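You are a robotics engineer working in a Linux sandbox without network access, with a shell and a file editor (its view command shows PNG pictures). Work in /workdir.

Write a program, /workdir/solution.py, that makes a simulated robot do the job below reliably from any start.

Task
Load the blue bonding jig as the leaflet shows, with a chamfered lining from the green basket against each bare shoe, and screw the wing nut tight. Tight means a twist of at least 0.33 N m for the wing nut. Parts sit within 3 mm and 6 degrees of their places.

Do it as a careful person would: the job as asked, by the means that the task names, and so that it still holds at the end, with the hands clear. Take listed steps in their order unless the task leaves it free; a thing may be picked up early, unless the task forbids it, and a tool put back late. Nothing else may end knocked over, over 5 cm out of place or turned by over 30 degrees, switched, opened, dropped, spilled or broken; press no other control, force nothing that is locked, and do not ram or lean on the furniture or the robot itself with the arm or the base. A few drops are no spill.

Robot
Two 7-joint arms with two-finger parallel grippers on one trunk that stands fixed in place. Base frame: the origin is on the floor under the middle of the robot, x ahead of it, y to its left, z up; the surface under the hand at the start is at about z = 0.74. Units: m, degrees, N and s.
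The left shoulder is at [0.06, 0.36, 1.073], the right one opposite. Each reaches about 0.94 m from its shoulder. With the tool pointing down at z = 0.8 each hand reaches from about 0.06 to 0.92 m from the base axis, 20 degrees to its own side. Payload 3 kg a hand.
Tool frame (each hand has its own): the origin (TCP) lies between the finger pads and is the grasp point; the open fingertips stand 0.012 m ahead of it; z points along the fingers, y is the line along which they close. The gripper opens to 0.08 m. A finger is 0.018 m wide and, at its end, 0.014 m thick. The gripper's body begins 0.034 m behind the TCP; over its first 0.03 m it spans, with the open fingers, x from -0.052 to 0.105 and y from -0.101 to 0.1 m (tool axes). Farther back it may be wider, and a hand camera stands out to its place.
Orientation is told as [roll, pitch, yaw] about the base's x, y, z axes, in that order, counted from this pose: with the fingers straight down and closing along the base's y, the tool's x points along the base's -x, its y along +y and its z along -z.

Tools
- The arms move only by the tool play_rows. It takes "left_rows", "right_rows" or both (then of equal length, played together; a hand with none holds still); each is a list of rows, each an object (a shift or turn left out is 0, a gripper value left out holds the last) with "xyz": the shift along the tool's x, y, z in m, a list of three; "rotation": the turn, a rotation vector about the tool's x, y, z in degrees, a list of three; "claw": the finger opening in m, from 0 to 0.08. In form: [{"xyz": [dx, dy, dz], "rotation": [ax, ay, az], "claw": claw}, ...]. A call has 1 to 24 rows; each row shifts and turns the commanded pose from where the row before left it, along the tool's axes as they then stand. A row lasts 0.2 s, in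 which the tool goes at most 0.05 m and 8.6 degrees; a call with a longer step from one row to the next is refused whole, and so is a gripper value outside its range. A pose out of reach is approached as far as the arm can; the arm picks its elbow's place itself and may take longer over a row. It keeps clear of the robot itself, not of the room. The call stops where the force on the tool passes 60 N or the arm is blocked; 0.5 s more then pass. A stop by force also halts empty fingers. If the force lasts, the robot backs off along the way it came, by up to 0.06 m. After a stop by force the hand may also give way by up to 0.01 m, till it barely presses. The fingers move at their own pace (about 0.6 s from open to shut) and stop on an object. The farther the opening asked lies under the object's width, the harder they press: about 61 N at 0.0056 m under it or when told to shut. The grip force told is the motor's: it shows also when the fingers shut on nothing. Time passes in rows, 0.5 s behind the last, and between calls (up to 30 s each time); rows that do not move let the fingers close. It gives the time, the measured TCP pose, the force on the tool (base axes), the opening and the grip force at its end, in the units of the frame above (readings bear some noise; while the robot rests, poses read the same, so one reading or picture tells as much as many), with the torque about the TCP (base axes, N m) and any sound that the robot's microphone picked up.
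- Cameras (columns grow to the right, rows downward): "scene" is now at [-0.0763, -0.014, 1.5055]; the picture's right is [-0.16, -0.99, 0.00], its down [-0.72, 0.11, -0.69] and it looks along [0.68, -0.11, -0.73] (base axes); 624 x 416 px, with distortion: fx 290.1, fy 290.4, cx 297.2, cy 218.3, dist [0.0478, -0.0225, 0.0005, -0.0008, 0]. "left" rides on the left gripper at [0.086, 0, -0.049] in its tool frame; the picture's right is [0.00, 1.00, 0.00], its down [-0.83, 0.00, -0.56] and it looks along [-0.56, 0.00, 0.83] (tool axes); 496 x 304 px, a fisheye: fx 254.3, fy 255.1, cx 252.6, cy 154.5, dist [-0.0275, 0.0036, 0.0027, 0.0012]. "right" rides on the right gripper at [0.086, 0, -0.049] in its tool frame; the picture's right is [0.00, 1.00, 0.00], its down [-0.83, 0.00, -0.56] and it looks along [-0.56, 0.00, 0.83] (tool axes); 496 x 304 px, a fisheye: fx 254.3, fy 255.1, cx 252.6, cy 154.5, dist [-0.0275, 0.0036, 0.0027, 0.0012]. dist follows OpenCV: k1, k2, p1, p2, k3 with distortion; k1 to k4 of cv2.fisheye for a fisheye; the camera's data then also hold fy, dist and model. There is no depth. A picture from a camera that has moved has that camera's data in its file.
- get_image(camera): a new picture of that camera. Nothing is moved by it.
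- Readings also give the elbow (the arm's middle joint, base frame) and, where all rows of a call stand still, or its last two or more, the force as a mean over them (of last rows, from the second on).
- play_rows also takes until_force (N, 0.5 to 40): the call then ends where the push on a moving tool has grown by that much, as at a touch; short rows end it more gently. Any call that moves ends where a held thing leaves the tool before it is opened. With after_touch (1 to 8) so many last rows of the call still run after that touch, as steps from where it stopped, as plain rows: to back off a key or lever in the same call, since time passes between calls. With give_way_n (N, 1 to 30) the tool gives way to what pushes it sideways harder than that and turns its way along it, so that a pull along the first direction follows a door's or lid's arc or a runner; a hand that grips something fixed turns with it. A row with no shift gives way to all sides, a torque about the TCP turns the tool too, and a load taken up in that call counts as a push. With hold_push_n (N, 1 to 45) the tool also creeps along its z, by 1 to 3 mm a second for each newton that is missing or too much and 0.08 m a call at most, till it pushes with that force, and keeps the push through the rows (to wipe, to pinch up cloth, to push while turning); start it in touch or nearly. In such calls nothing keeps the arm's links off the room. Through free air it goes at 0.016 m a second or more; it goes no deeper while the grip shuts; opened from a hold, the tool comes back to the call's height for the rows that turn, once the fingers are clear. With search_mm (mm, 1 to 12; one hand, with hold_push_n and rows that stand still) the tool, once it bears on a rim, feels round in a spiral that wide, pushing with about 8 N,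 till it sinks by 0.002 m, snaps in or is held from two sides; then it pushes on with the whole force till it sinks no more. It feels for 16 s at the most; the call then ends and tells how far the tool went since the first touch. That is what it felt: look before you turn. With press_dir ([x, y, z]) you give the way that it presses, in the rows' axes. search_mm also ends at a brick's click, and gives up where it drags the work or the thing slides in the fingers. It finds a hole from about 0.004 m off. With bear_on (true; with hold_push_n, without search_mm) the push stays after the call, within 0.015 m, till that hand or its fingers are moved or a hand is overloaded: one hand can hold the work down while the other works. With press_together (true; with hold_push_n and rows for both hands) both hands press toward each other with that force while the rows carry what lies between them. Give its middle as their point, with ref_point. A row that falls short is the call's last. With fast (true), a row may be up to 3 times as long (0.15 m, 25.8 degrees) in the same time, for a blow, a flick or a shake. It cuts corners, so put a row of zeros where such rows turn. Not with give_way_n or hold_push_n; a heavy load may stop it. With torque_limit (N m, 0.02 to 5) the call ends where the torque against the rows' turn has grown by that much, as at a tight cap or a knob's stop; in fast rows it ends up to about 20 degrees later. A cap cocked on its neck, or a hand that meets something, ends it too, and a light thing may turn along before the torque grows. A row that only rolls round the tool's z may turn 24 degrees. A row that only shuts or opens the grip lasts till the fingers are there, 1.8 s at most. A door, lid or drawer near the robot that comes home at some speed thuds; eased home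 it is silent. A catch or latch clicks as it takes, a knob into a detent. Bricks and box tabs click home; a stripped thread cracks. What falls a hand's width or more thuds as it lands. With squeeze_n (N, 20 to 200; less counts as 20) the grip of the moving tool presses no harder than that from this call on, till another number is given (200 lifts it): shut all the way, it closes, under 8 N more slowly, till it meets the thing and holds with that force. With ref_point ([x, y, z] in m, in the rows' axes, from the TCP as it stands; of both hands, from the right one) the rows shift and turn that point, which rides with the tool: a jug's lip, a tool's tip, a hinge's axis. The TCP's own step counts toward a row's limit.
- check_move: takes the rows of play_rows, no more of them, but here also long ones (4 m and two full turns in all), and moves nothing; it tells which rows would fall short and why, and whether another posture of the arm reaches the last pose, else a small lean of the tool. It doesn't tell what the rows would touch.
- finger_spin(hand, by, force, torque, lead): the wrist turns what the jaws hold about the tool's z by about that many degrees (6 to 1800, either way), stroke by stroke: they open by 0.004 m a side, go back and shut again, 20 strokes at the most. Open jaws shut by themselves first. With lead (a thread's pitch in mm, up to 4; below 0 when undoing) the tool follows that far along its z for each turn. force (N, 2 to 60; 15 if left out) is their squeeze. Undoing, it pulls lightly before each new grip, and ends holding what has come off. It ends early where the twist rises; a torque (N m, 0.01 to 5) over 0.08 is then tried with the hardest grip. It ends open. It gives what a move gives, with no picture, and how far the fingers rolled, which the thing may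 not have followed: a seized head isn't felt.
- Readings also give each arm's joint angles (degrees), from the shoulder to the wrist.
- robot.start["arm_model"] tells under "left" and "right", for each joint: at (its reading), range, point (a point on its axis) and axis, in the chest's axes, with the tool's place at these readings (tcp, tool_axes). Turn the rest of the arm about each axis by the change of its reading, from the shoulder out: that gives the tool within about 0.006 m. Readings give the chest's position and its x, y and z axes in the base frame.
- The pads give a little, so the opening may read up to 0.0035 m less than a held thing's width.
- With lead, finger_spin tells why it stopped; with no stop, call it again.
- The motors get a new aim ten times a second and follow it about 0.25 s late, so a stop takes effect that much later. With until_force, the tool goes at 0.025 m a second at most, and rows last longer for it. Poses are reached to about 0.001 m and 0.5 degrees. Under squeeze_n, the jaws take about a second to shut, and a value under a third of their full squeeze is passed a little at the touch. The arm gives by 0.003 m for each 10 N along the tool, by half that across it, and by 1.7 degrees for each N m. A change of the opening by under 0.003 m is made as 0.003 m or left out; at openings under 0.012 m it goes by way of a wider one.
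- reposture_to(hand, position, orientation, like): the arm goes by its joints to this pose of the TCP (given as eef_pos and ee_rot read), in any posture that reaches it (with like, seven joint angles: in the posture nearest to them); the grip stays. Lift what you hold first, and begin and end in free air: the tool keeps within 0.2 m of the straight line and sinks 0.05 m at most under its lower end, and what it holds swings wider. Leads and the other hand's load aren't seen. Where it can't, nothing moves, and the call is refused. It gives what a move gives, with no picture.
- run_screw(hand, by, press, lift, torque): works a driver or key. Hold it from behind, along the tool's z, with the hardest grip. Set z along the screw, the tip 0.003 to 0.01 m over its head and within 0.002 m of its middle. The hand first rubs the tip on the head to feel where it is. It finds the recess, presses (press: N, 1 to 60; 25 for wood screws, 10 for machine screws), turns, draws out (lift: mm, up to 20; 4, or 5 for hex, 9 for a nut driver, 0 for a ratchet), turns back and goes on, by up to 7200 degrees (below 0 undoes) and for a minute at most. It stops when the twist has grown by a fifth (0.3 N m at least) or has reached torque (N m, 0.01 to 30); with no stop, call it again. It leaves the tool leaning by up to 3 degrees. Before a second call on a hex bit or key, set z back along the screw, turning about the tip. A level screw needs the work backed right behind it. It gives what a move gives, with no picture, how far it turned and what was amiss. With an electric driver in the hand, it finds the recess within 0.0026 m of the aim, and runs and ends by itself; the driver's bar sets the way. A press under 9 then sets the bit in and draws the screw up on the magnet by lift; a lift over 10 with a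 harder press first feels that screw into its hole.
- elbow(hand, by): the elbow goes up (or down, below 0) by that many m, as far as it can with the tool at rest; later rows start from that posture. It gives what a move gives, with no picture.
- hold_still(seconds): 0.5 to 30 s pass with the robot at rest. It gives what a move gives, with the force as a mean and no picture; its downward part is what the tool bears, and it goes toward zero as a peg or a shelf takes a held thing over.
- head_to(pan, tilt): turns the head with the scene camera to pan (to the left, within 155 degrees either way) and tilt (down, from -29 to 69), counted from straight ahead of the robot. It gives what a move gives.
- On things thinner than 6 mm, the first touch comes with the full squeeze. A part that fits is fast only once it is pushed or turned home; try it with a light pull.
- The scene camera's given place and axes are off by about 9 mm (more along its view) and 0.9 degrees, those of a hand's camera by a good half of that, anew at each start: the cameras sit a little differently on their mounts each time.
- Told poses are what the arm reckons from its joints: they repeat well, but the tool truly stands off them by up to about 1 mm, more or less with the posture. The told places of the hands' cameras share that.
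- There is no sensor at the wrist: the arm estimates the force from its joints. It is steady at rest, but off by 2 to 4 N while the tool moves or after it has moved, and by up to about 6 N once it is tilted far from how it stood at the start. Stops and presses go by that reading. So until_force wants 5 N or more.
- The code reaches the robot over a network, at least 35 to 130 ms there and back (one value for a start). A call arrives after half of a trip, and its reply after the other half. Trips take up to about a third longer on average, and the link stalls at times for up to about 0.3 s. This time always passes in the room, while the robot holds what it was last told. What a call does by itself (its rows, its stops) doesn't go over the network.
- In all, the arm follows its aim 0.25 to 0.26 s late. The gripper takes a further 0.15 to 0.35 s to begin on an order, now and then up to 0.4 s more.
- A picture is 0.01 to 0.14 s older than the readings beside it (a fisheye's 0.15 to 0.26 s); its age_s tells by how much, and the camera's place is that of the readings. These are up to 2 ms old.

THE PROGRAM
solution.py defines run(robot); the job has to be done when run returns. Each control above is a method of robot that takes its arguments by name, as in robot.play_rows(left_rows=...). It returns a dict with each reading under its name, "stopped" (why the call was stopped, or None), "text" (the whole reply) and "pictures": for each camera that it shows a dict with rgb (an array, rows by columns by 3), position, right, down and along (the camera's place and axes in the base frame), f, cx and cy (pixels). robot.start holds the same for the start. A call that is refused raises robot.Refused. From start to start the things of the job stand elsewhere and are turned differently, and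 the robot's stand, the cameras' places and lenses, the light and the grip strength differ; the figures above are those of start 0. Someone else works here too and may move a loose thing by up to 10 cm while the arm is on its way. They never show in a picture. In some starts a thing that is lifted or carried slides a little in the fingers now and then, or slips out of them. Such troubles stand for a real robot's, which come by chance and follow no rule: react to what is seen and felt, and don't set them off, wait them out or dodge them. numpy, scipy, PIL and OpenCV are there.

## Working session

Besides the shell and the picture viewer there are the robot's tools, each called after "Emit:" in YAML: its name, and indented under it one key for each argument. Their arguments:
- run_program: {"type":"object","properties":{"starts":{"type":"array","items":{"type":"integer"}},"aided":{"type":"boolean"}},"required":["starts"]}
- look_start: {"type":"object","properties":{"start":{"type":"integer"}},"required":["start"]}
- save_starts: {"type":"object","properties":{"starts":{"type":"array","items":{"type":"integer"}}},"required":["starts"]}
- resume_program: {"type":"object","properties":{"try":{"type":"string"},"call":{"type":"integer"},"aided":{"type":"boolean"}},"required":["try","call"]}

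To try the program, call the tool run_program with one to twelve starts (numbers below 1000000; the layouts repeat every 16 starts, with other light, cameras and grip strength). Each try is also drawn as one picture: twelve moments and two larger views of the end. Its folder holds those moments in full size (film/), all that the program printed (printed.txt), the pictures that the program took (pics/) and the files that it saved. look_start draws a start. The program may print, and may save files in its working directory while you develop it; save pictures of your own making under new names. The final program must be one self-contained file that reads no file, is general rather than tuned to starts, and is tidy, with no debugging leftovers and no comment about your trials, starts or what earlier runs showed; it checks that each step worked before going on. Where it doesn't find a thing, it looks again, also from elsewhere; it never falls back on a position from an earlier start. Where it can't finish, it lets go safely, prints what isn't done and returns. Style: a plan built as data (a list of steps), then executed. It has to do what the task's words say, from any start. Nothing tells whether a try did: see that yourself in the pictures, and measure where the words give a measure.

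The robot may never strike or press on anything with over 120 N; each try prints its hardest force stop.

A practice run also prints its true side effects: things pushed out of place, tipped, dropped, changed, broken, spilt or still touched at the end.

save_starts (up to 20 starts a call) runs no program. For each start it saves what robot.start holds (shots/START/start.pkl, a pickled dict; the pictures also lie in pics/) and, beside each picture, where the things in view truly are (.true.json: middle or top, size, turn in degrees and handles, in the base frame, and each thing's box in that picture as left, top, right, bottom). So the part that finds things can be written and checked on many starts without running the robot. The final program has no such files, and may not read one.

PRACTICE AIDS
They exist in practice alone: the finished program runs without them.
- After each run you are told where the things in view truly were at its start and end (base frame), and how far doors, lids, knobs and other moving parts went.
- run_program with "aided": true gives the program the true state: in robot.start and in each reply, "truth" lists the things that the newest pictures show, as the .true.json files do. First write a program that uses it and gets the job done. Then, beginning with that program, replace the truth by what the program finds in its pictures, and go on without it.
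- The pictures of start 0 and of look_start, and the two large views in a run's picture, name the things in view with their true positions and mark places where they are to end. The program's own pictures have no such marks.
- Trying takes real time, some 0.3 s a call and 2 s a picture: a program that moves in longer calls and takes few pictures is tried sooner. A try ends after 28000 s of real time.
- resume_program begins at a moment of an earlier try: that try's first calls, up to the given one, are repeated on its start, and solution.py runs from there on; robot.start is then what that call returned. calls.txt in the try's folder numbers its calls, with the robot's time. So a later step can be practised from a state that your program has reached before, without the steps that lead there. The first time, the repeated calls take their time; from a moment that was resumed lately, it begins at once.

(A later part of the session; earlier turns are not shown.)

View /workdir/v/a.png

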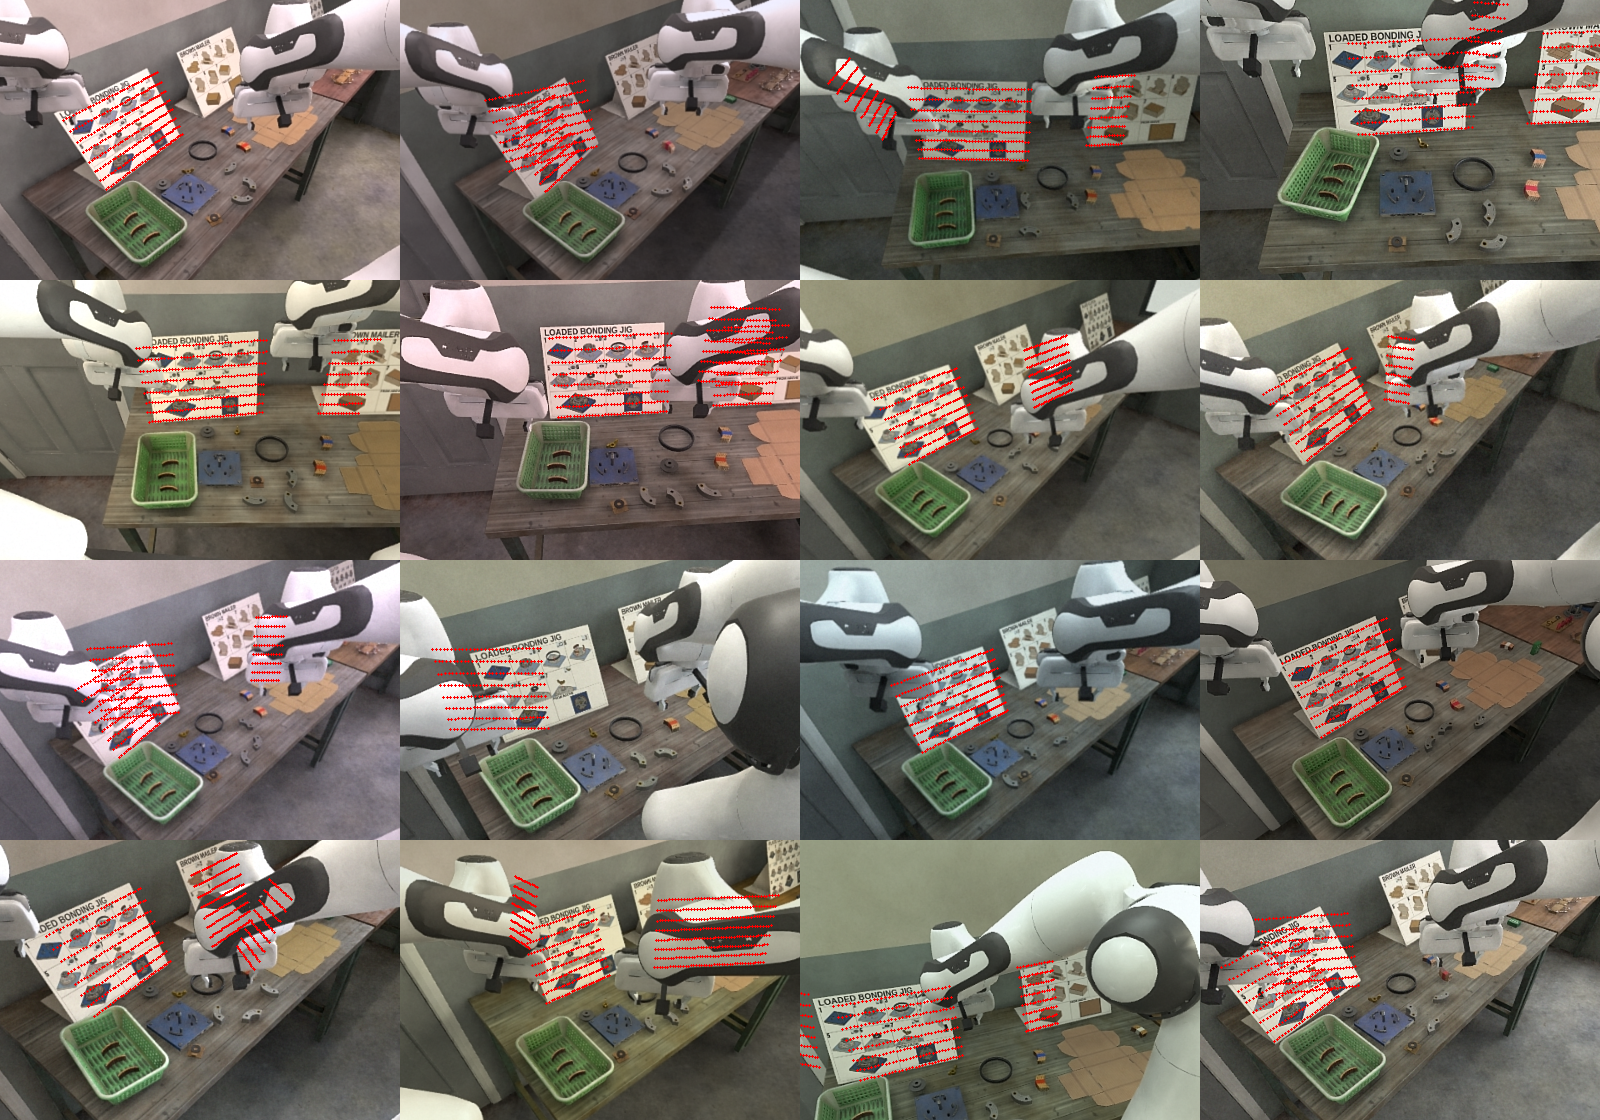

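```bash
cd /workdir; ls; ls dev; wc -l dev/*.py; cat dev/p1_geom.py dev/p2_models.py
```

```text
dev
pics
runs
shots
solution.py
start0
v
base.py
dv.py
io_.py
m1.py
m2.py
m3.py
m4.py
m5.py
m6.py
mont.py
p1_geom.py
p2_models.py
p3_vision.py
p4_find.py
p5_hand.py
shapefit.py
t1.py
t2.py
   69 dev/base.py
   26 dev/dv.py
   11 dev/io_.py
   41 dev/m1.py
   16 dev/m2.py
    7 dev/m3.py
   31 dev/m4.py
   13 dev/m5.py
   12 dev/m6.py
   12 dev/mont.py
  210 dev/p1_geom.py
   33 dev/p2_models.py
  183 dev/p3_vision.py
  118 dev/p4_find.py
  167 dev/p5_hand.py
   52 dev/shapefit.py
   23 dev/t1.py
   27 dev/t2.py
 1051 total
import itertools

import cv2
import numpy as np
from scipy.ndimage import uniform_filter1d
from scipy.optimize import least_squares
from scipy.spatial import cKDTree
from scipy.spatial.transform import Rotation

MM = 0.001
UP = np.array([0.0, 0.0, 1.0])


# ---------------------------------------------------------------- poses (4 x 4 matrices)

def shift(x=0.0, y=0.0, z=0.0):
    pose = np.eye(4)
    pose[:3, 3] = x, y, z
    return pose


def turn(x=0.0, y=0.0, z=0.0):
    """A turn by a rotation vector in degrees."""
    pose = np.eye(4)
    pose[:3, :3] = Rotation.from_rotvec([x, y, z], degrees=True).as_matrix()
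    return pose


def nudge(six):
    """A shift (mm) followed by a turn (degrees)."""
    return shift(*np.multiply(six[:3], MM)) @ turn(*six[3:])


def as_six(pose):
    return np.r_[pose[:3, 3] / MM, Rotation.from_matrix(pose[:3, :3]).as_rotvec(degrees=True)]


def inv(pose):
    out = np.eye(4)
    out[:3, :3] = pose[:3, :3].T
    out[:3, 3] = -pose[:3, :3].T @ pose[:3, 3]
    return out


def carry(pose, points):
    return np.asarray(points, float) @ pose[:3, :3].T + pose[:3, 3]


def heading(pose):
    return np.degrees(np.arctan2(pose[1, 0], pose[0, 0]))


def lean(pose):
    """The angle between a pose's z and the vertical."""
    return np.degrees(np.arccos(np.clip(pose[2, 2], -1, 1)))


def wrap(angle, period=360.0):
    return (angle + period / 2) % period - period / 2


def polar(radius, angle):
    angle = np.radians(angle)
    return np.stack([radius * np.cos(angle), radius * np.sin(angle)], -1)


# ---------------------------------------------------------------- solids (dimensions in mm)

EDGE_STEP = 0.8


def along(start, end):
    """Evenly spaced points on a straight edge, and their tangents."""
    start, end = np.asarray(start, float), np.asarray(end, float)
    length = np.linalg.norm(end - start)
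    count = max(2, int(length / EDGE_STEP))
    part = (np.arange(count)[:, None] + 0.5) / count
    return start + part * (end - start), np.tile((end - start) / length, (count, 1))


def arc(radius, first=0.0, last=360.0, centre=(0.0, 0.0)):
    count = max(8, int(np.radians(abs(last - first)) * radius / EDGE_STEP))
    return polar(radius, np.linspace(first, last, count + 1)) + centre


def line(start, end):
    count = max(2, int(np.linalg.norm(np.subtract(end, start)) / EDGE_STEP))
    return np.linspace(start, end, count + 1)


def at_height(curve, height):
    """A flat curve as an edge at a height: its points and tangents."""
    tangents = np.gradient(curve, axis=0)
    tangents /= np.linalg.norm(tangents, axis=1)[:, None]
    return np.c_[curve, np.full(len(curve), height)], np.c_[tangents, np.zeros(len(curve))]


class Region:
    """A flat area with a quick inside test; it is a little lean, so that no edge hides itself."""
    CELL = 0.1

    def __init__(self, outlines):
        self.origin = np.min(outlines[0], 0) - 1.0
        size = ((np.max(outlines[0], 0) + 1.0 - self.origin) / self.CELL).astype(int)
        cells = np.zeros(size[::-1], np.uint8)
        cv2.fillPoly(cells, [np.round((o - self.origin) / self.CELL).astype(np.int32) for o in outlines], 1)
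        self.cells = cv2.erode(cells, cv2.getStructuringElement(cv2.MORPH_ELLIPSE, (7, 7))) > 0

    def holds(self, u, v):
        col = np.clip((u - self.origin[0]) / self.CELL + 0.5, 0, self.cells.shape[1] - 1).astype(int)
        row = np.clip((v - self.origin[1]) / self.CELL + 0.5, 0, self.cells.shape[0] - 1).astype(int)
        return self.cells[row, col]


class Prism:
    """A closed chain of curves drawn out along z, with holes given as chains."""

    def __init__(self, chain, low, high, holes=(), place=np.eye(4)):
        self.chain, self.low, self.high, self.place = chain, low, high, place
        self.holes = [np.vstack([curve[:-1] for curve in hole]) for hole in holes]
        self.region = Region([np.vstack(chain)] + self.holes)

    def holds(self, points):
        x, y, z = np.moveaxis(points, -1, 0)
        return self.region.holds(x, y) & (z > self.low + 0.25) & (z < self.high - 0.25)

    def edges(self, eye):
        found = [at_height(c, z) for z in (self.high, self.low) for c in self.chain + self.holes]
        for curve in self.chain:
            step, ray = np.diff(curve, axis=0), curve[:-1] - eye[:2]
            facing = np.sign(step[:, 0] * ray[:, 1] - step[:, 1] * ray[:, 0])
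            for corner in [curve[0], *curve[1:-1][facing[1:] * facing[:-1] < 0]]:
                found.append(along([*corner, self.low], [*corner, self.high]))
        return found


class Lathe:
    """A closed profile of (radius, height) turned about z."""

    def __init__(self, profile, place=np.eye(4)):
        self.profile, self.place = np.array(profile, float), place
        self.region = Region([np.where(self.profile[:, :1] > 0, self.profile, self.profile - [2, 0])])

    def holds(self, points):
        return self.region.holds(np.hypot(points[..., 0], points[..., 1]), points[..., 2])

    def edges(self, eye):
        found = [at_height(arc(r), z) for r, z in self.profile if r > 0]
        bearing, away = np.degrees(np.arctan2(eye[1], eye[0])), np.hypot(*eye[:2])
        for (r0, z0), (r1, z1) in zip(self.profile, self.profile[1:]):
            if min(r0, r1) > 0 and abs(z1 - z0) > 3:
                at_eye = r0 + (r1 - r0) * (eye[2] - z0) / (z1 - z0)
                if abs(at_eye) < away:
                    spread = np.degrees(np.arccos(at_eye / away))
                    for side in (bearing - spread, bearing + spread):
                        found.append(along([*polar(r0, side), z0], [*polar(r1, side), z1]))
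        return found


class Shape:
    """Solids and painted lines that make up one thing; points go in and out in metres."""

    def __init__(self, solids, marks=()):
        self.solids, self.marks = solids, list(marks)
        self.points = self.edges(np.array([0.3, 0.2, 0.5]))[0]
        self.box = np.array([self.points.min(0) - MM, self.points.max(0) + MM])
        self.middle = self.box.mean(0)
        cells = np.stack(np.meshgrid(*(np.arange(a, b, 2.5 * MM) for a, b in self.box.T)), -1).reshape(-1, 3)
        cells = cells[self.holds(cells)]
        skin = [~self.holds(cells + 2.5 * MM * way) for way in np.vstack([np.eye(3), -np.eye(3)])]
        self.cloud = np.vstack([self.points[::2], cells[np.any(skin, 0)][::3]])

    def holds(self, points):
        inside = np.all((points > self.box[0]) & (points < self.box[1]), -1)
        near = points[inside] / MM
        inside[inside] = np.any([s.holds(carry(inv(s.place), near)) for s in self.solids], 0)
        return inside

    def edges(self, eye):
        """Points on the creases and outlines seen from eye, their tangents, and each one's curve."""
        found = list(self.marks)
        for solid in self.solids:
            found += [(carry(solid.place, p), t @ solid.place[:3, :3].T)
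                      for p, t in solid.edges(carry(inv(solid.place), eye / MM))]
        curve = np.concatenate([np.full(len(p), i) for i, (p, _) in enumerate(found)])
        return np.vstack([p for p, _ in found]) * MM, np.vstack([t for _, t in found]), curve


def polygon(corners):
    return [line(a, b) for a, b in zip(corners, [*corners[1:], corners[0]])]


def block(x, y, z, place=np.eye(4)):
    return Prism(polygon([(x[0], y[0]), (x[1], y[0]), (x[1], y[1]), (x[0], y[1])]), *z, place=place)


def sector(inner, outer, half):
    return [arc(outer, -half, half), line(polar(outer, half), polar(inner, half)),
            arc(inner, half, -half), line(polar(inner, -half), polar(outer, -half))]


def rounded(half_x, half_y, radius):
    """The chain round a rectangle with round corners."""
    corners = [arc(radius, 90 * i, 90 * i + 90, (sx * (half_x - radius), sy * (half_y - radius)))
               for i, (sx, sy) in enumerate([(1, 1), (-1, 1), (-1, -1), (1, -1)])]
    return [c for a, b in zip(corners, corners[1:] + corners[:1]) for c in (a, line(a[-1], b[0]))]


def peg(radius, height, taper, tip, at=(0.0, 0.0)):
    return Lathe([(0, 0), (radius, 0), (radius, height - taper), (tip, height), (0, height)], shift(*at))


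# ---------------------------------------------------------------- the things of the job

PLATE, PLATE_THICK, STUD_HEIGHT, SHOE_HEIGHT = 74.0, 13.0, 51.2, 19.5
STATIONS = (60.0, 180.0, 300.0)
PIN_CIRCLE, BUSH_ANGLE, HOLE_ANGLE = 38.25, -40.0, 30.0

JIG = Shape(
    [block((-PLATE, PLATE), (-PLATE, PLATE), (-PLATE_THICK, 0)), peg(4.9, STUD_HEIGHT, 1.2, 3.9)]
    + [peg(3.77, 16.1, 3.0, 2.5, polar(PIN_CIRCLE, a + BUSH_ANGLE)) for a in STATIONS]
    + [peg(3.7, 12.3, 2.5, 2.5, polar(PIN_CIRCLE, a + HOLE_ANGLE)) for a in STATIONS]
    + [Prism(sector(49.7, 54.1, 22.8), 0, 4.8, place=turn(z=a - 60)) for a in STATIONS]
    + [Prism(sector(49.8, 53.1, 21.3), 4.8, 8.0, place=turn(z=a - 60)) for a in STATIONS]
    + [Lathe([(0, 0), (5.2, 0), (5.2, 3.2), (0, 3.2)], shift(x, y)) for x in (-65, 65) for y in (-65, 65)])
BUSH, HOLE = polar(PIN_CIRCLE, BUSH_ANGLE), polar(PIN_CIRCLE, HOLE_ANGLE)
SHOE = Shape([Prism(sector(26.0, 48.6, 51.5), 0, SHOE_HEIGHT, [[arc(4.25, centre=BUSH)], [arc(4.42, centre=HOLE)]])],
             [at_height(arc(6.06, centre=BUSH), SHOE_HEIGHT)])
RING = Shape([Lathe([(54.7, 0), (60.4, 0), (60.4, 13.5), (55.1, 13.5)])])
LINING = Shape([Prism(sector(50.0, 54.0, 33.0), 0, 19.6)])
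CONE = Shape([Lathe([(5.4, 0), (19.8, 0), (25.0, 13.0), (28.7, 13.0), (28.7, 16.0), (14.9, 17.0), (14.9, 25.9),
                     (5.4, 25.9)])])
WASHER = Shape([Lathe([(5.4, 0), (14.9, 0), (14.9, 3.5), (5.4, 3.5)])])
WING = polygon([(9, 1.4), (17, 4.1), (24.3, 13), (24.3, 19), (21.5, 22.2), (16.6, 22.2), (9, 11)])
NUT = Shape([Lathe([(5.2, 0), (10.3, 0), (10.3, 10.3), (5.2, 10.3)])]
            + [Prism(WING, -1.9, 1.9, place=turn(z=a) @ turn(x=90)) for a in (0, 180)])
REST = Shape([block((-22, 22), (-22, 22), (0, 3)), block((-22, 22), (-8, 8), (3, 12))])
BASKET = Shape([Prism(rounded(147, 100, 28), 70, 76, [rounded(139, 92, 21)])])

ACROSS = turn(z=90) @ turn(x=90)
FINGER = Shape([Prism(polygon([(0, 11), (0, -5), (8.5, -5), (8.5, 11)]), -8.5, 8.5, place=ACROSS),
                Prism(polygon([(8.5, 11), (8.5, -5), (18, -21), (12, -21), (12, -36), (25.5, -36), (25.5, -21),
                               (13.5, -5), (13.5, 11)]), -9, 9, place=ACROSS)])
```

```bash
cd /workdir; cat dev/p3_vision.py dev/p4_find.py
```

```text
# ---------------------------------------------------------------- pictures

class View:
    """A picture with its camera; mount corrects the camera's told pose."""

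    def __init__(self, picture, mount=np.eye(4)):
        self.rgb = np.asarray(picture["rgb"], np.float32)
        axes = np.array([picture[k] for k in ("right", "down", "along")], float).T
        self.told = shift(*picture["position"])
        self.told[:3, :3] = Rotation.from_matrix(axes).as_matrix()
        self.pose = self.told @ mount
        self.focal = np.array([picture["f"], picture.get("fy", picture["f"])], float)
        self.centre = np.array([picture["cx"], picture["cy"]], float)
        self.dist = np.array(picture.get("dist", np.zeros(5)), float)
        self.fisheye = picture.get("model") == "fisheye"
        self.usable = np.ones(self.rgb.shape[:2], np.uint8)
        self.usable[:3] = self.usable[-3:] = self.usable[:, :3] = self.usable[:, -3:] = 0
        if self.fisheye:
            rows, cols = np.indices(self.usable.shape)
            self.usable[np.hypot(cols - self.centre[0], rows - self.centre[1]) > 0.95 * self.focal[0]] = 0
        self.fingers = []

    def pixels(self, points):
        """Where points given in the camera's frame show in the picture."""
        x, y, z = np.moveaxis(points, -1, 0)
        if self.fisheye:
            off = np.hypot(x, y) + 1e-12
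            angle = np.arctan2(off, z)
            scale = angle * np.polyval([*self.dist[3::-1], 1], angle ** 2) / off
            flat = np.stack([x * scale, y * scale], -1)
        else:
            k1, k2, p1, p2, k3 = self.dist
            x, y = x / np.maximum(z, 1e-6), y / np.maximum(z, 1e-6)
            r2 = np.minimum(x * x + y * y, 2.0)
            scale = np.polyval([k3, k2, k1, 1], r2)
            flat = np.stack([x * scale + 2 * p1 * x * y + p2 * (r2 + 2 * x * x),
                             y * scale + 2 * p2 * x * y + p1 * (r2 + 2 * y * y)], -1)
        return np.clip(flat * self.focal + self.centre, -9999, 9999)

    def project(self, points):
        return self.pixels(carry(inv(self.pose), points))

    def sample(self, pixels, image=None, method=cv2.INTER_CUBIC):
        image = self.rgb if image is None else image
        grid = pixels.astype(np.float32).reshape(len(pixels), -1, 2)
        return cv2.remap(image, grid, None, method).reshape(pixels.shape[:-1] + image.shape[2:])

    def shows(self, pixels):
        return self.sample(pixels, self.usable, cv2.INTER_NEAREST) > 0


SIGHT_STEPS = np.r_[np.arange(0.6, 8, 0.6), np.arange(8, 110, 1.5)] * MM


def in_sight(points, eye, bodies):
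    """Which points no body (shape, pose) hides from the eye."""
    clear = np.ones(len(points), bool)
    for shape, pose in bodies:
        starts = carry(inv(pose), points)
        rays = carry(inv(pose), eye) - starts
        rays = rays / np.linalg.norm(rays, axis=1)[:, None] + 1e-12
        planes = (shape.box[:, None] - starts) / rays
        entry, leave = np.maximum(planes.min(0).max(1), 0), planes.max(0).min(1)
        test = clear & (entry < leave)
        path = starts[test, None] + rays[test, None] * (entry[test, None] + SIGHT_STEPS)[..., None]
        clear[test] = ~shape.holds(path).any(1)
    return clear


class Match:
    """The edges that a shape should show in a view, each paired with the edge found nearest to it."""
    PITCH = 0.5

    def __init__(self, view, camera, shape, pose, others, reach):
        self.view = view
        to_camera = inv(camera) @ pose
        points, tangents, curve = shape.edges(inv(to_camera)[:3, 3])
        pixels = view.pixels(carry(to_camera, points))
        keep = view.shows(pixels)
        keep[keep] = in_sight(carry(pose, points[keep]), camera[:3, 3], [(shape, pose), *others])
        self.points, self.tangents, self.curve, pixels = points[keep], tangents[keep], curve[keep], pixels[keep]
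        self.count = len(pixels)
        if self.count < 5:
            self.normals, self.targets = np.zeros((self.count, 2)), pixels
            self.weights = self.strength = self.offsets = np.zeros(self.count)
            return
        run = view.pixels(carry(to_camera, self.points + self.tangents * EDGE_STEP * MM)) - pixels
        length = np.linalg.norm(run, axis=1) + 1e-9
        self.normals = np.c_[-run[:, 1], run[:, 0]] / length[:, None]
        self.offsets, self.strength = self.search(pixels, reach)
        self.targets = pixels + self.normals * self.offsets[:, None]
        self.weights = np.clip((self.strength - 1.5) / 6, 0, 1) * np.sqrt(np.minimum(length, 2.0) / 2)
        self.weights *= np.where(self.crowded(pixels), 0.25, 1.0)

    def search(self, pixels, reach):
        """Across each edge point: the offset and strength of the best change of colour."""
        steps = np.arange(-reach - 1.5, reach + 1.6, self.PITCH)
        probes = pixels[:, None] + self.normals[:, None] * steps[:, None]
        profiles = self.view.sample(probes)
        breaks = np.flatnonzero((np.diff(self.curve) != 0) | (np.linalg.norm(np.diff(pixels, axis=0), axis=1) > 6))
        profiles = np.vstack([uniform_filter1d(p, 5, 0, mode="nearest") for p in np.split(profiles, breaks + 1)])
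        change = np.linalg.norm(profiles[:, 4:] + profiles[:, 3:-1] - profiles[:, 1:-3] - profiles[:, :-4], axis=2) / 3
        steps = steps[3:-3]
        left, mid, right = change[:, :-2], change[:, 1:-1], change[:, 2:]
        peaks = np.where((mid >= left) & (mid >= right) & self.view.shows(probes[:, 3:-3]), mid, 0)
        best = np.arange(len(pixels)), np.argmax(np.minimum(peaks, 25) * np.exp(-(steps / reach) ** 2), 1)
        fine = 0.5 * (left[best] - right[best]) / np.minimum(left[best] - 2 * mid[best] + right[best], -1e-6)
        return steps[best[1]] + np.clip(fine, -1, 1) * self.PITCH, peaks[best]

    def crowded(self, pixels):
        """Edge points that have another edge running close beside them."""
        a, b = cKDTree(pixels).query_pairs(2.5, output_type="ndarray").T
        beside = (self.curve[a] != self.curve[b]) & (np.abs(np.sum(self.normals[a] * self.normals[b], 1)) > 0.7)
        flags = np.zeros(len(pixels), bool)
        flags[a[beside]] = flags[b[beside]] = True
        return flags

    def errors(self, camera, pose):
        pixels = self.view.pixels(carry(inv(camera) @ pose, self.points))
        return np.sum((pixels - self.targets) * self.normals, 1)

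    def support(self):
        """The share of the expected edge points that the picture bears out."""
        return float(np.mean((np.abs(self.offsets) < 1.0) & (self.strength > 3.5))) if self.count >= 5 else 0.0


def fit_edges(sightings, spread, reaches):
    """Find the unknowns x (0 expected, spread each) that lay the models' edges on the pictures'.

    sightings(x) lists (view, camera pose, shape, pose, other bodies). Returns x and the last matches.
    """
    spread = np.array(spread, float)
    x = np.zeros(len(spread))
    for reach in reaches:
        matches = [Match(*sighting, reach) for sighting in sightings(x)]
        for _ in range(3):
            errors = lambda y: np.concatenate([m.errors(s[1], s[3]) for m, s in zip(matches, sightings(y))])
            now = errors(x)
            slopes = np.stack([errors(x + 0.01 * step) - now for step in np.eye(len(x))], 1) / 0.01
            weights = np.concatenate([m.weights for m in matches]) ** 2 / (1 + (now / (0.3 * reach)) ** 2) ** 2
            normal = slopes.T @ (slopes * weights[:, None]) + np.diag(spread ** -2)
            x = x - np.linalg.solve(normal, slopes.T @ (weights * now) + x / spread ** 2)
    return x, [Match(*sighting, 2.0) for sighting in sightings(x)]


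def edge_field(rgb, blur, faint=2.5):
    """Per pixel the edge's doubled direction as a vector: long at a clear edge, short at a faint one."""
    smooth = cv2.GaussianBlur(rgb, (0, 0), 0.8)
    gx, gy = (cv2.Sobel(smooth, cv2.CV_32F, *order, scale=0.125) for order in ((1, 0), (0, 1)))
    field = np.dstack([(gx * gx - gy * gy).sum(2), 2 * (gx * gy).sum(2)])
    return cv2.GaussianBlur(field / ((gx * gx + gy * gy).sum(2) + faint ** 2)[..., None], (0, 0), blur)


def doubled_normal(run):
    """The doubled direction, as in edge_field, of edges that run along these picture vectors."""
    angle = 2 * np.arctan2(run[..., 0], -run[..., 1])
    return np.stack([np.cos(angle), np.sin(angle)], -1)


def best_shift(view, shape, poses, shifts, others=(), blur=1.5):
    """Try each pose at each shift (base frame); return the best score and pose."""
    field = edge_field(view.rgb, blur) * view.usable[..., None]
    eye, best = view.pose[:3, 3], (-1.0, poses[0])
    for pose in poses:
        points, tangents, _ = shape.edges(carry(inv(pose), eye))
        points, tangents = carry(pose, points[::2]), tangents[::2] @ pose[:3, :3].T
        keep = in_sight(points, eye, [(shape, pose), *others]) & view.shows(view.project(points))
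        keep = np.flatnonzero(keep)[::1 + keep.sum() // 200]
        if len(keep) < 8:
            continue
        wanted = doubled_normal(view.project(points[keep] + tangents[keep] * MM) - view.project(points[keep]))
        found = view.sample(view.project(points[keep] + shifts[:, None]), field, cv2.INTER_LINEAR)
        scores = np.einsum("spk,pk->s", found, wanted) / len(keep)
        if scores.max() > best[0]:
            best = float(scores.max()), shift(*shifts[scores.argmax()]) @ pose
    return best


def grid(*spans, step=1.0):
    """All shifts (m) within these spans (mm) along x, y and z."""
    return np.array(list(itertools.product(*(np.arange(-s, s + step / 2, step) for s in spans)))) * MM


# ---------------------------------------------------------------- finding things

class Map:
    """A square of cells on the table, rows along the base's y and columns along its x."""

    def __init__(self, centre, half, cell):
        self.cell = cell
        steps = np.arange(-round(half / cell), round(half / cell) + 1) * cell
        self.xy = np.stack(np.meshgrid(centre[0] + steps, centre[1] + steps), -1)

    def picture(self, view, height):
        """The view laid on a level plane, and where it shows that plane."""
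        pixels = view.project(np.dstack([self.xy, np.full(self.xy.shape[:2], height)]))
        return view.sample(pixels, method=cv2.INTER_LINEAR), view.shows(pixels)

    def place(self, col_row):
        return self.xy[0, 0] + np.asarray(col_row, float) * self.cell


def tints(rgb, grey):
    """Brightness, yellowness (blue below 0) and redness (green below 0) against a grey, as logarithms."""
    r, g, b = np.moveaxis(np.log((np.maximum(rgb, 0) + 4) / (grey + 4)), -1, 0)
    return np.stack([(r + g + b) / 3, (r + g) / 2 - b, r - g], -1)


def tinted_map(view, area, height):
    image, shown = area.picture(view, height)
    image = cv2.GaussianBlur(image, (0, 0), 1.2)
    return tints(image, np.median(image[shown], 0) if shown.any() else 1.0) * shown[..., None]


def find_blue_plate(view, area, height):
    """The pose of the largest filled square of blue (its heading modulo 90 degrees), or None."""
    light, yellow, red = np.moveaxis(tinted_map(view, area, height), -1, 0)
    blue = np.clip(-yellow - red / 2 - np.abs(red) / 2, -0.1, 0.45).astype(np.float32)
    size = round(1.6 * PLATE * MM / area.cell)
    filled = cv2.blur(blue, (size, size))
    row, col = np.unravel_index(filled.argmax(), filled.shape)
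    if filled[row, col] < 0.1:
        return None
    mask = cv2.morphologyEx((blue > 0.55 * filled[row, col]).astype(np.uint8), cv2.MORPH_OPEN, np.ones((3, 3)))
    mask[np.linalg.norm(area.xy - area.xy[row, col], axis=2) > 0.13] = 0
    mask = cv2.morphologyEx(mask, cv2.MORPH_CLOSE, np.ones((size // 6, size // 6)))
    outlines = cv2.findContours(mask, cv2.RETR_EXTERNAL, cv2.CHAIN_APPROX_NONE)[0]
    if not outlines:
        return None
    middle, sides, angle = cv2.minAreaRect(max(outlines, key=cv2.contourArea))
    if not all(0.12 < side * area.cell < 0.18 for side in sides):
        return None
    return shift(*area.place(middle), height) @ turn(z=wrap(angle, 90))


def find_boards(view, area, table, beyond):
    """Clouds of points for the white boards that lean back behind the work."""
    light, yellow, red = np.moveaxis(tinted_map(view, area, table), -1, 0)
    white = ((light > 0.5) & (np.abs(yellow) < 0.25) & (np.abs(red) < 0.17)).astype(np.uint8)
    white = cv2.morphologyEx(white, cv2.MORPH_OPEN, np.ones((7, 7)))
    white = cv2.morphologyEx(white, cv2.MORPH_CLOSE, np.ones((5, 5)))
    foot, clouds = view.pose[:2, 3], []
    for outline in cv2.findContours(white, cv2.RETR_EXTERNAL, cv2.CHAIN_APPROX_SIMPLE)[0]:
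        hull = area.place(cv2.approxPolyDP(cv2.convexHull(outline), 3, True)[:, 0]) - foot
        if cv2.contourArea(outline) * area.cell ** 2 < 0.012 or np.linalg.norm(hull, axis=1).min() < beyond:
            continue
        bearings = np.arctan2(hull[:, 1], hull[:, 0])
        front = np.argmax(bearings - np.roll(bearings, -1))
        start, end = hull[front] + foot, hull[(front + 1) % len(hull)] + foot
        length = np.linalg.norm(end - start)
        run = (end - start) / length
        back = np.array([-run[1], run[0]])
        clouds.append([[*(start + s * run + 0.42 * h * back), table + h]
                       for s in np.arange(-0.02, length + 0.03, 0.012) for h in np.arange(0, 0.28, 0.012)])
    return [np.array(cloud) for cloud in clouds]


def scan(view, area, shape, rest, height, yaws, count):
    """The places where the shape's outline, seen from above, best fits the view: [(score, pose)]."""
    eye = carry(rest, shape.middle) + 10 * UP
    points, tangents, _ = shape.edges(carry(inv(rest), eye))
    points, tangents = carry(rest, points), tangents @ rest[:3, :3].T
    keep = in_sight(points, eye, [(shape, rest)]) & (np.abs(tangents[:, 2]) < 0.9)
    points, tangents = points[keep], tangents[keep]
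    flat = cKDTree(points[:, :2]).query_ball_point(points[:, :2], 0.7 * MM)
    keep = np.array([points[near, 2].max() < z + MM for near, z in zip(flat, points[:, 2])])
    middle = np.r_[eye[:2], 0]
    points, tangents = points[keep] - middle, tangents[keep]
    reach = int(np.linalg.norm(points[:, :2], axis=1).max() / area.cell) + 2
    layers = np.round((points[:, 2].max() - points[:, 2]) / (7 * MM))
    scores = np.zeros((len(yaws),) + area.xy.shape[:2], np.float32)
    for layer in np.unique(layers):
        image, shown = area.picture(view, height + points[layers == layer, 2].mean())
        field = edge_field(image, 1.0) * cv2.erode(shown.astype(np.uint8), np.ones((7, 7)))[..., None]
        for score, yaw in zip(scores, yaws):
            cols, rows = np.round(carry(turn(z=yaw), points[layers == layer])[:, :2] / area.cell).astype(int).T
            kernel = np.zeros((2 * reach + 1, 2 * reach + 1, 2), np.float32)
            np.add.at(kernel, (rows + reach, cols + reach), doubled_normal(carry(turn(z=yaw), tangents[layers == layer])))
            score += sum(cv2.filter2D(field[..., i], -1, kernel[..., i], borderType=cv2.BORDER_CONSTANT) for i in (0, 1))
    best, found = scores.max(0) / len(points), []
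    for _ in range(count):
        at = np.unravel_index(best.argmax(), best.shape)
        pose = shift(*area.xy[at], height) @ turn(z=yaws[scores[:, at[0], at[1]].argmax()]) @ shift(*-middle) @ rest
        found.append((float(best[at]), pose))
        best[np.linalg.norm(area.xy - area.xy[at], axis=2) < 0.015] = -1
    return found


def about(point, motion):
    """A motion given in the base's axes, made about a point."""
    return shift(*point) @ motion @ shift(*-np.asarray(point))


def refine(view, shape, pose, others, spread, reaches=(3, 2, 1.5)):
    """Fit one thing in one view; spread is its freedom in the base's axes. Returns its pose and the match."""
    middle = carry(pose, shape.middle)
    moved = lambda x: about(middle, nudge(x)) @ pose
    x, (match,) = fit_edges(lambda x: [(view, view.pose, shape, moved(x), [*others, *view.fingers])], spread, reaches)
    return moved(x), match
```

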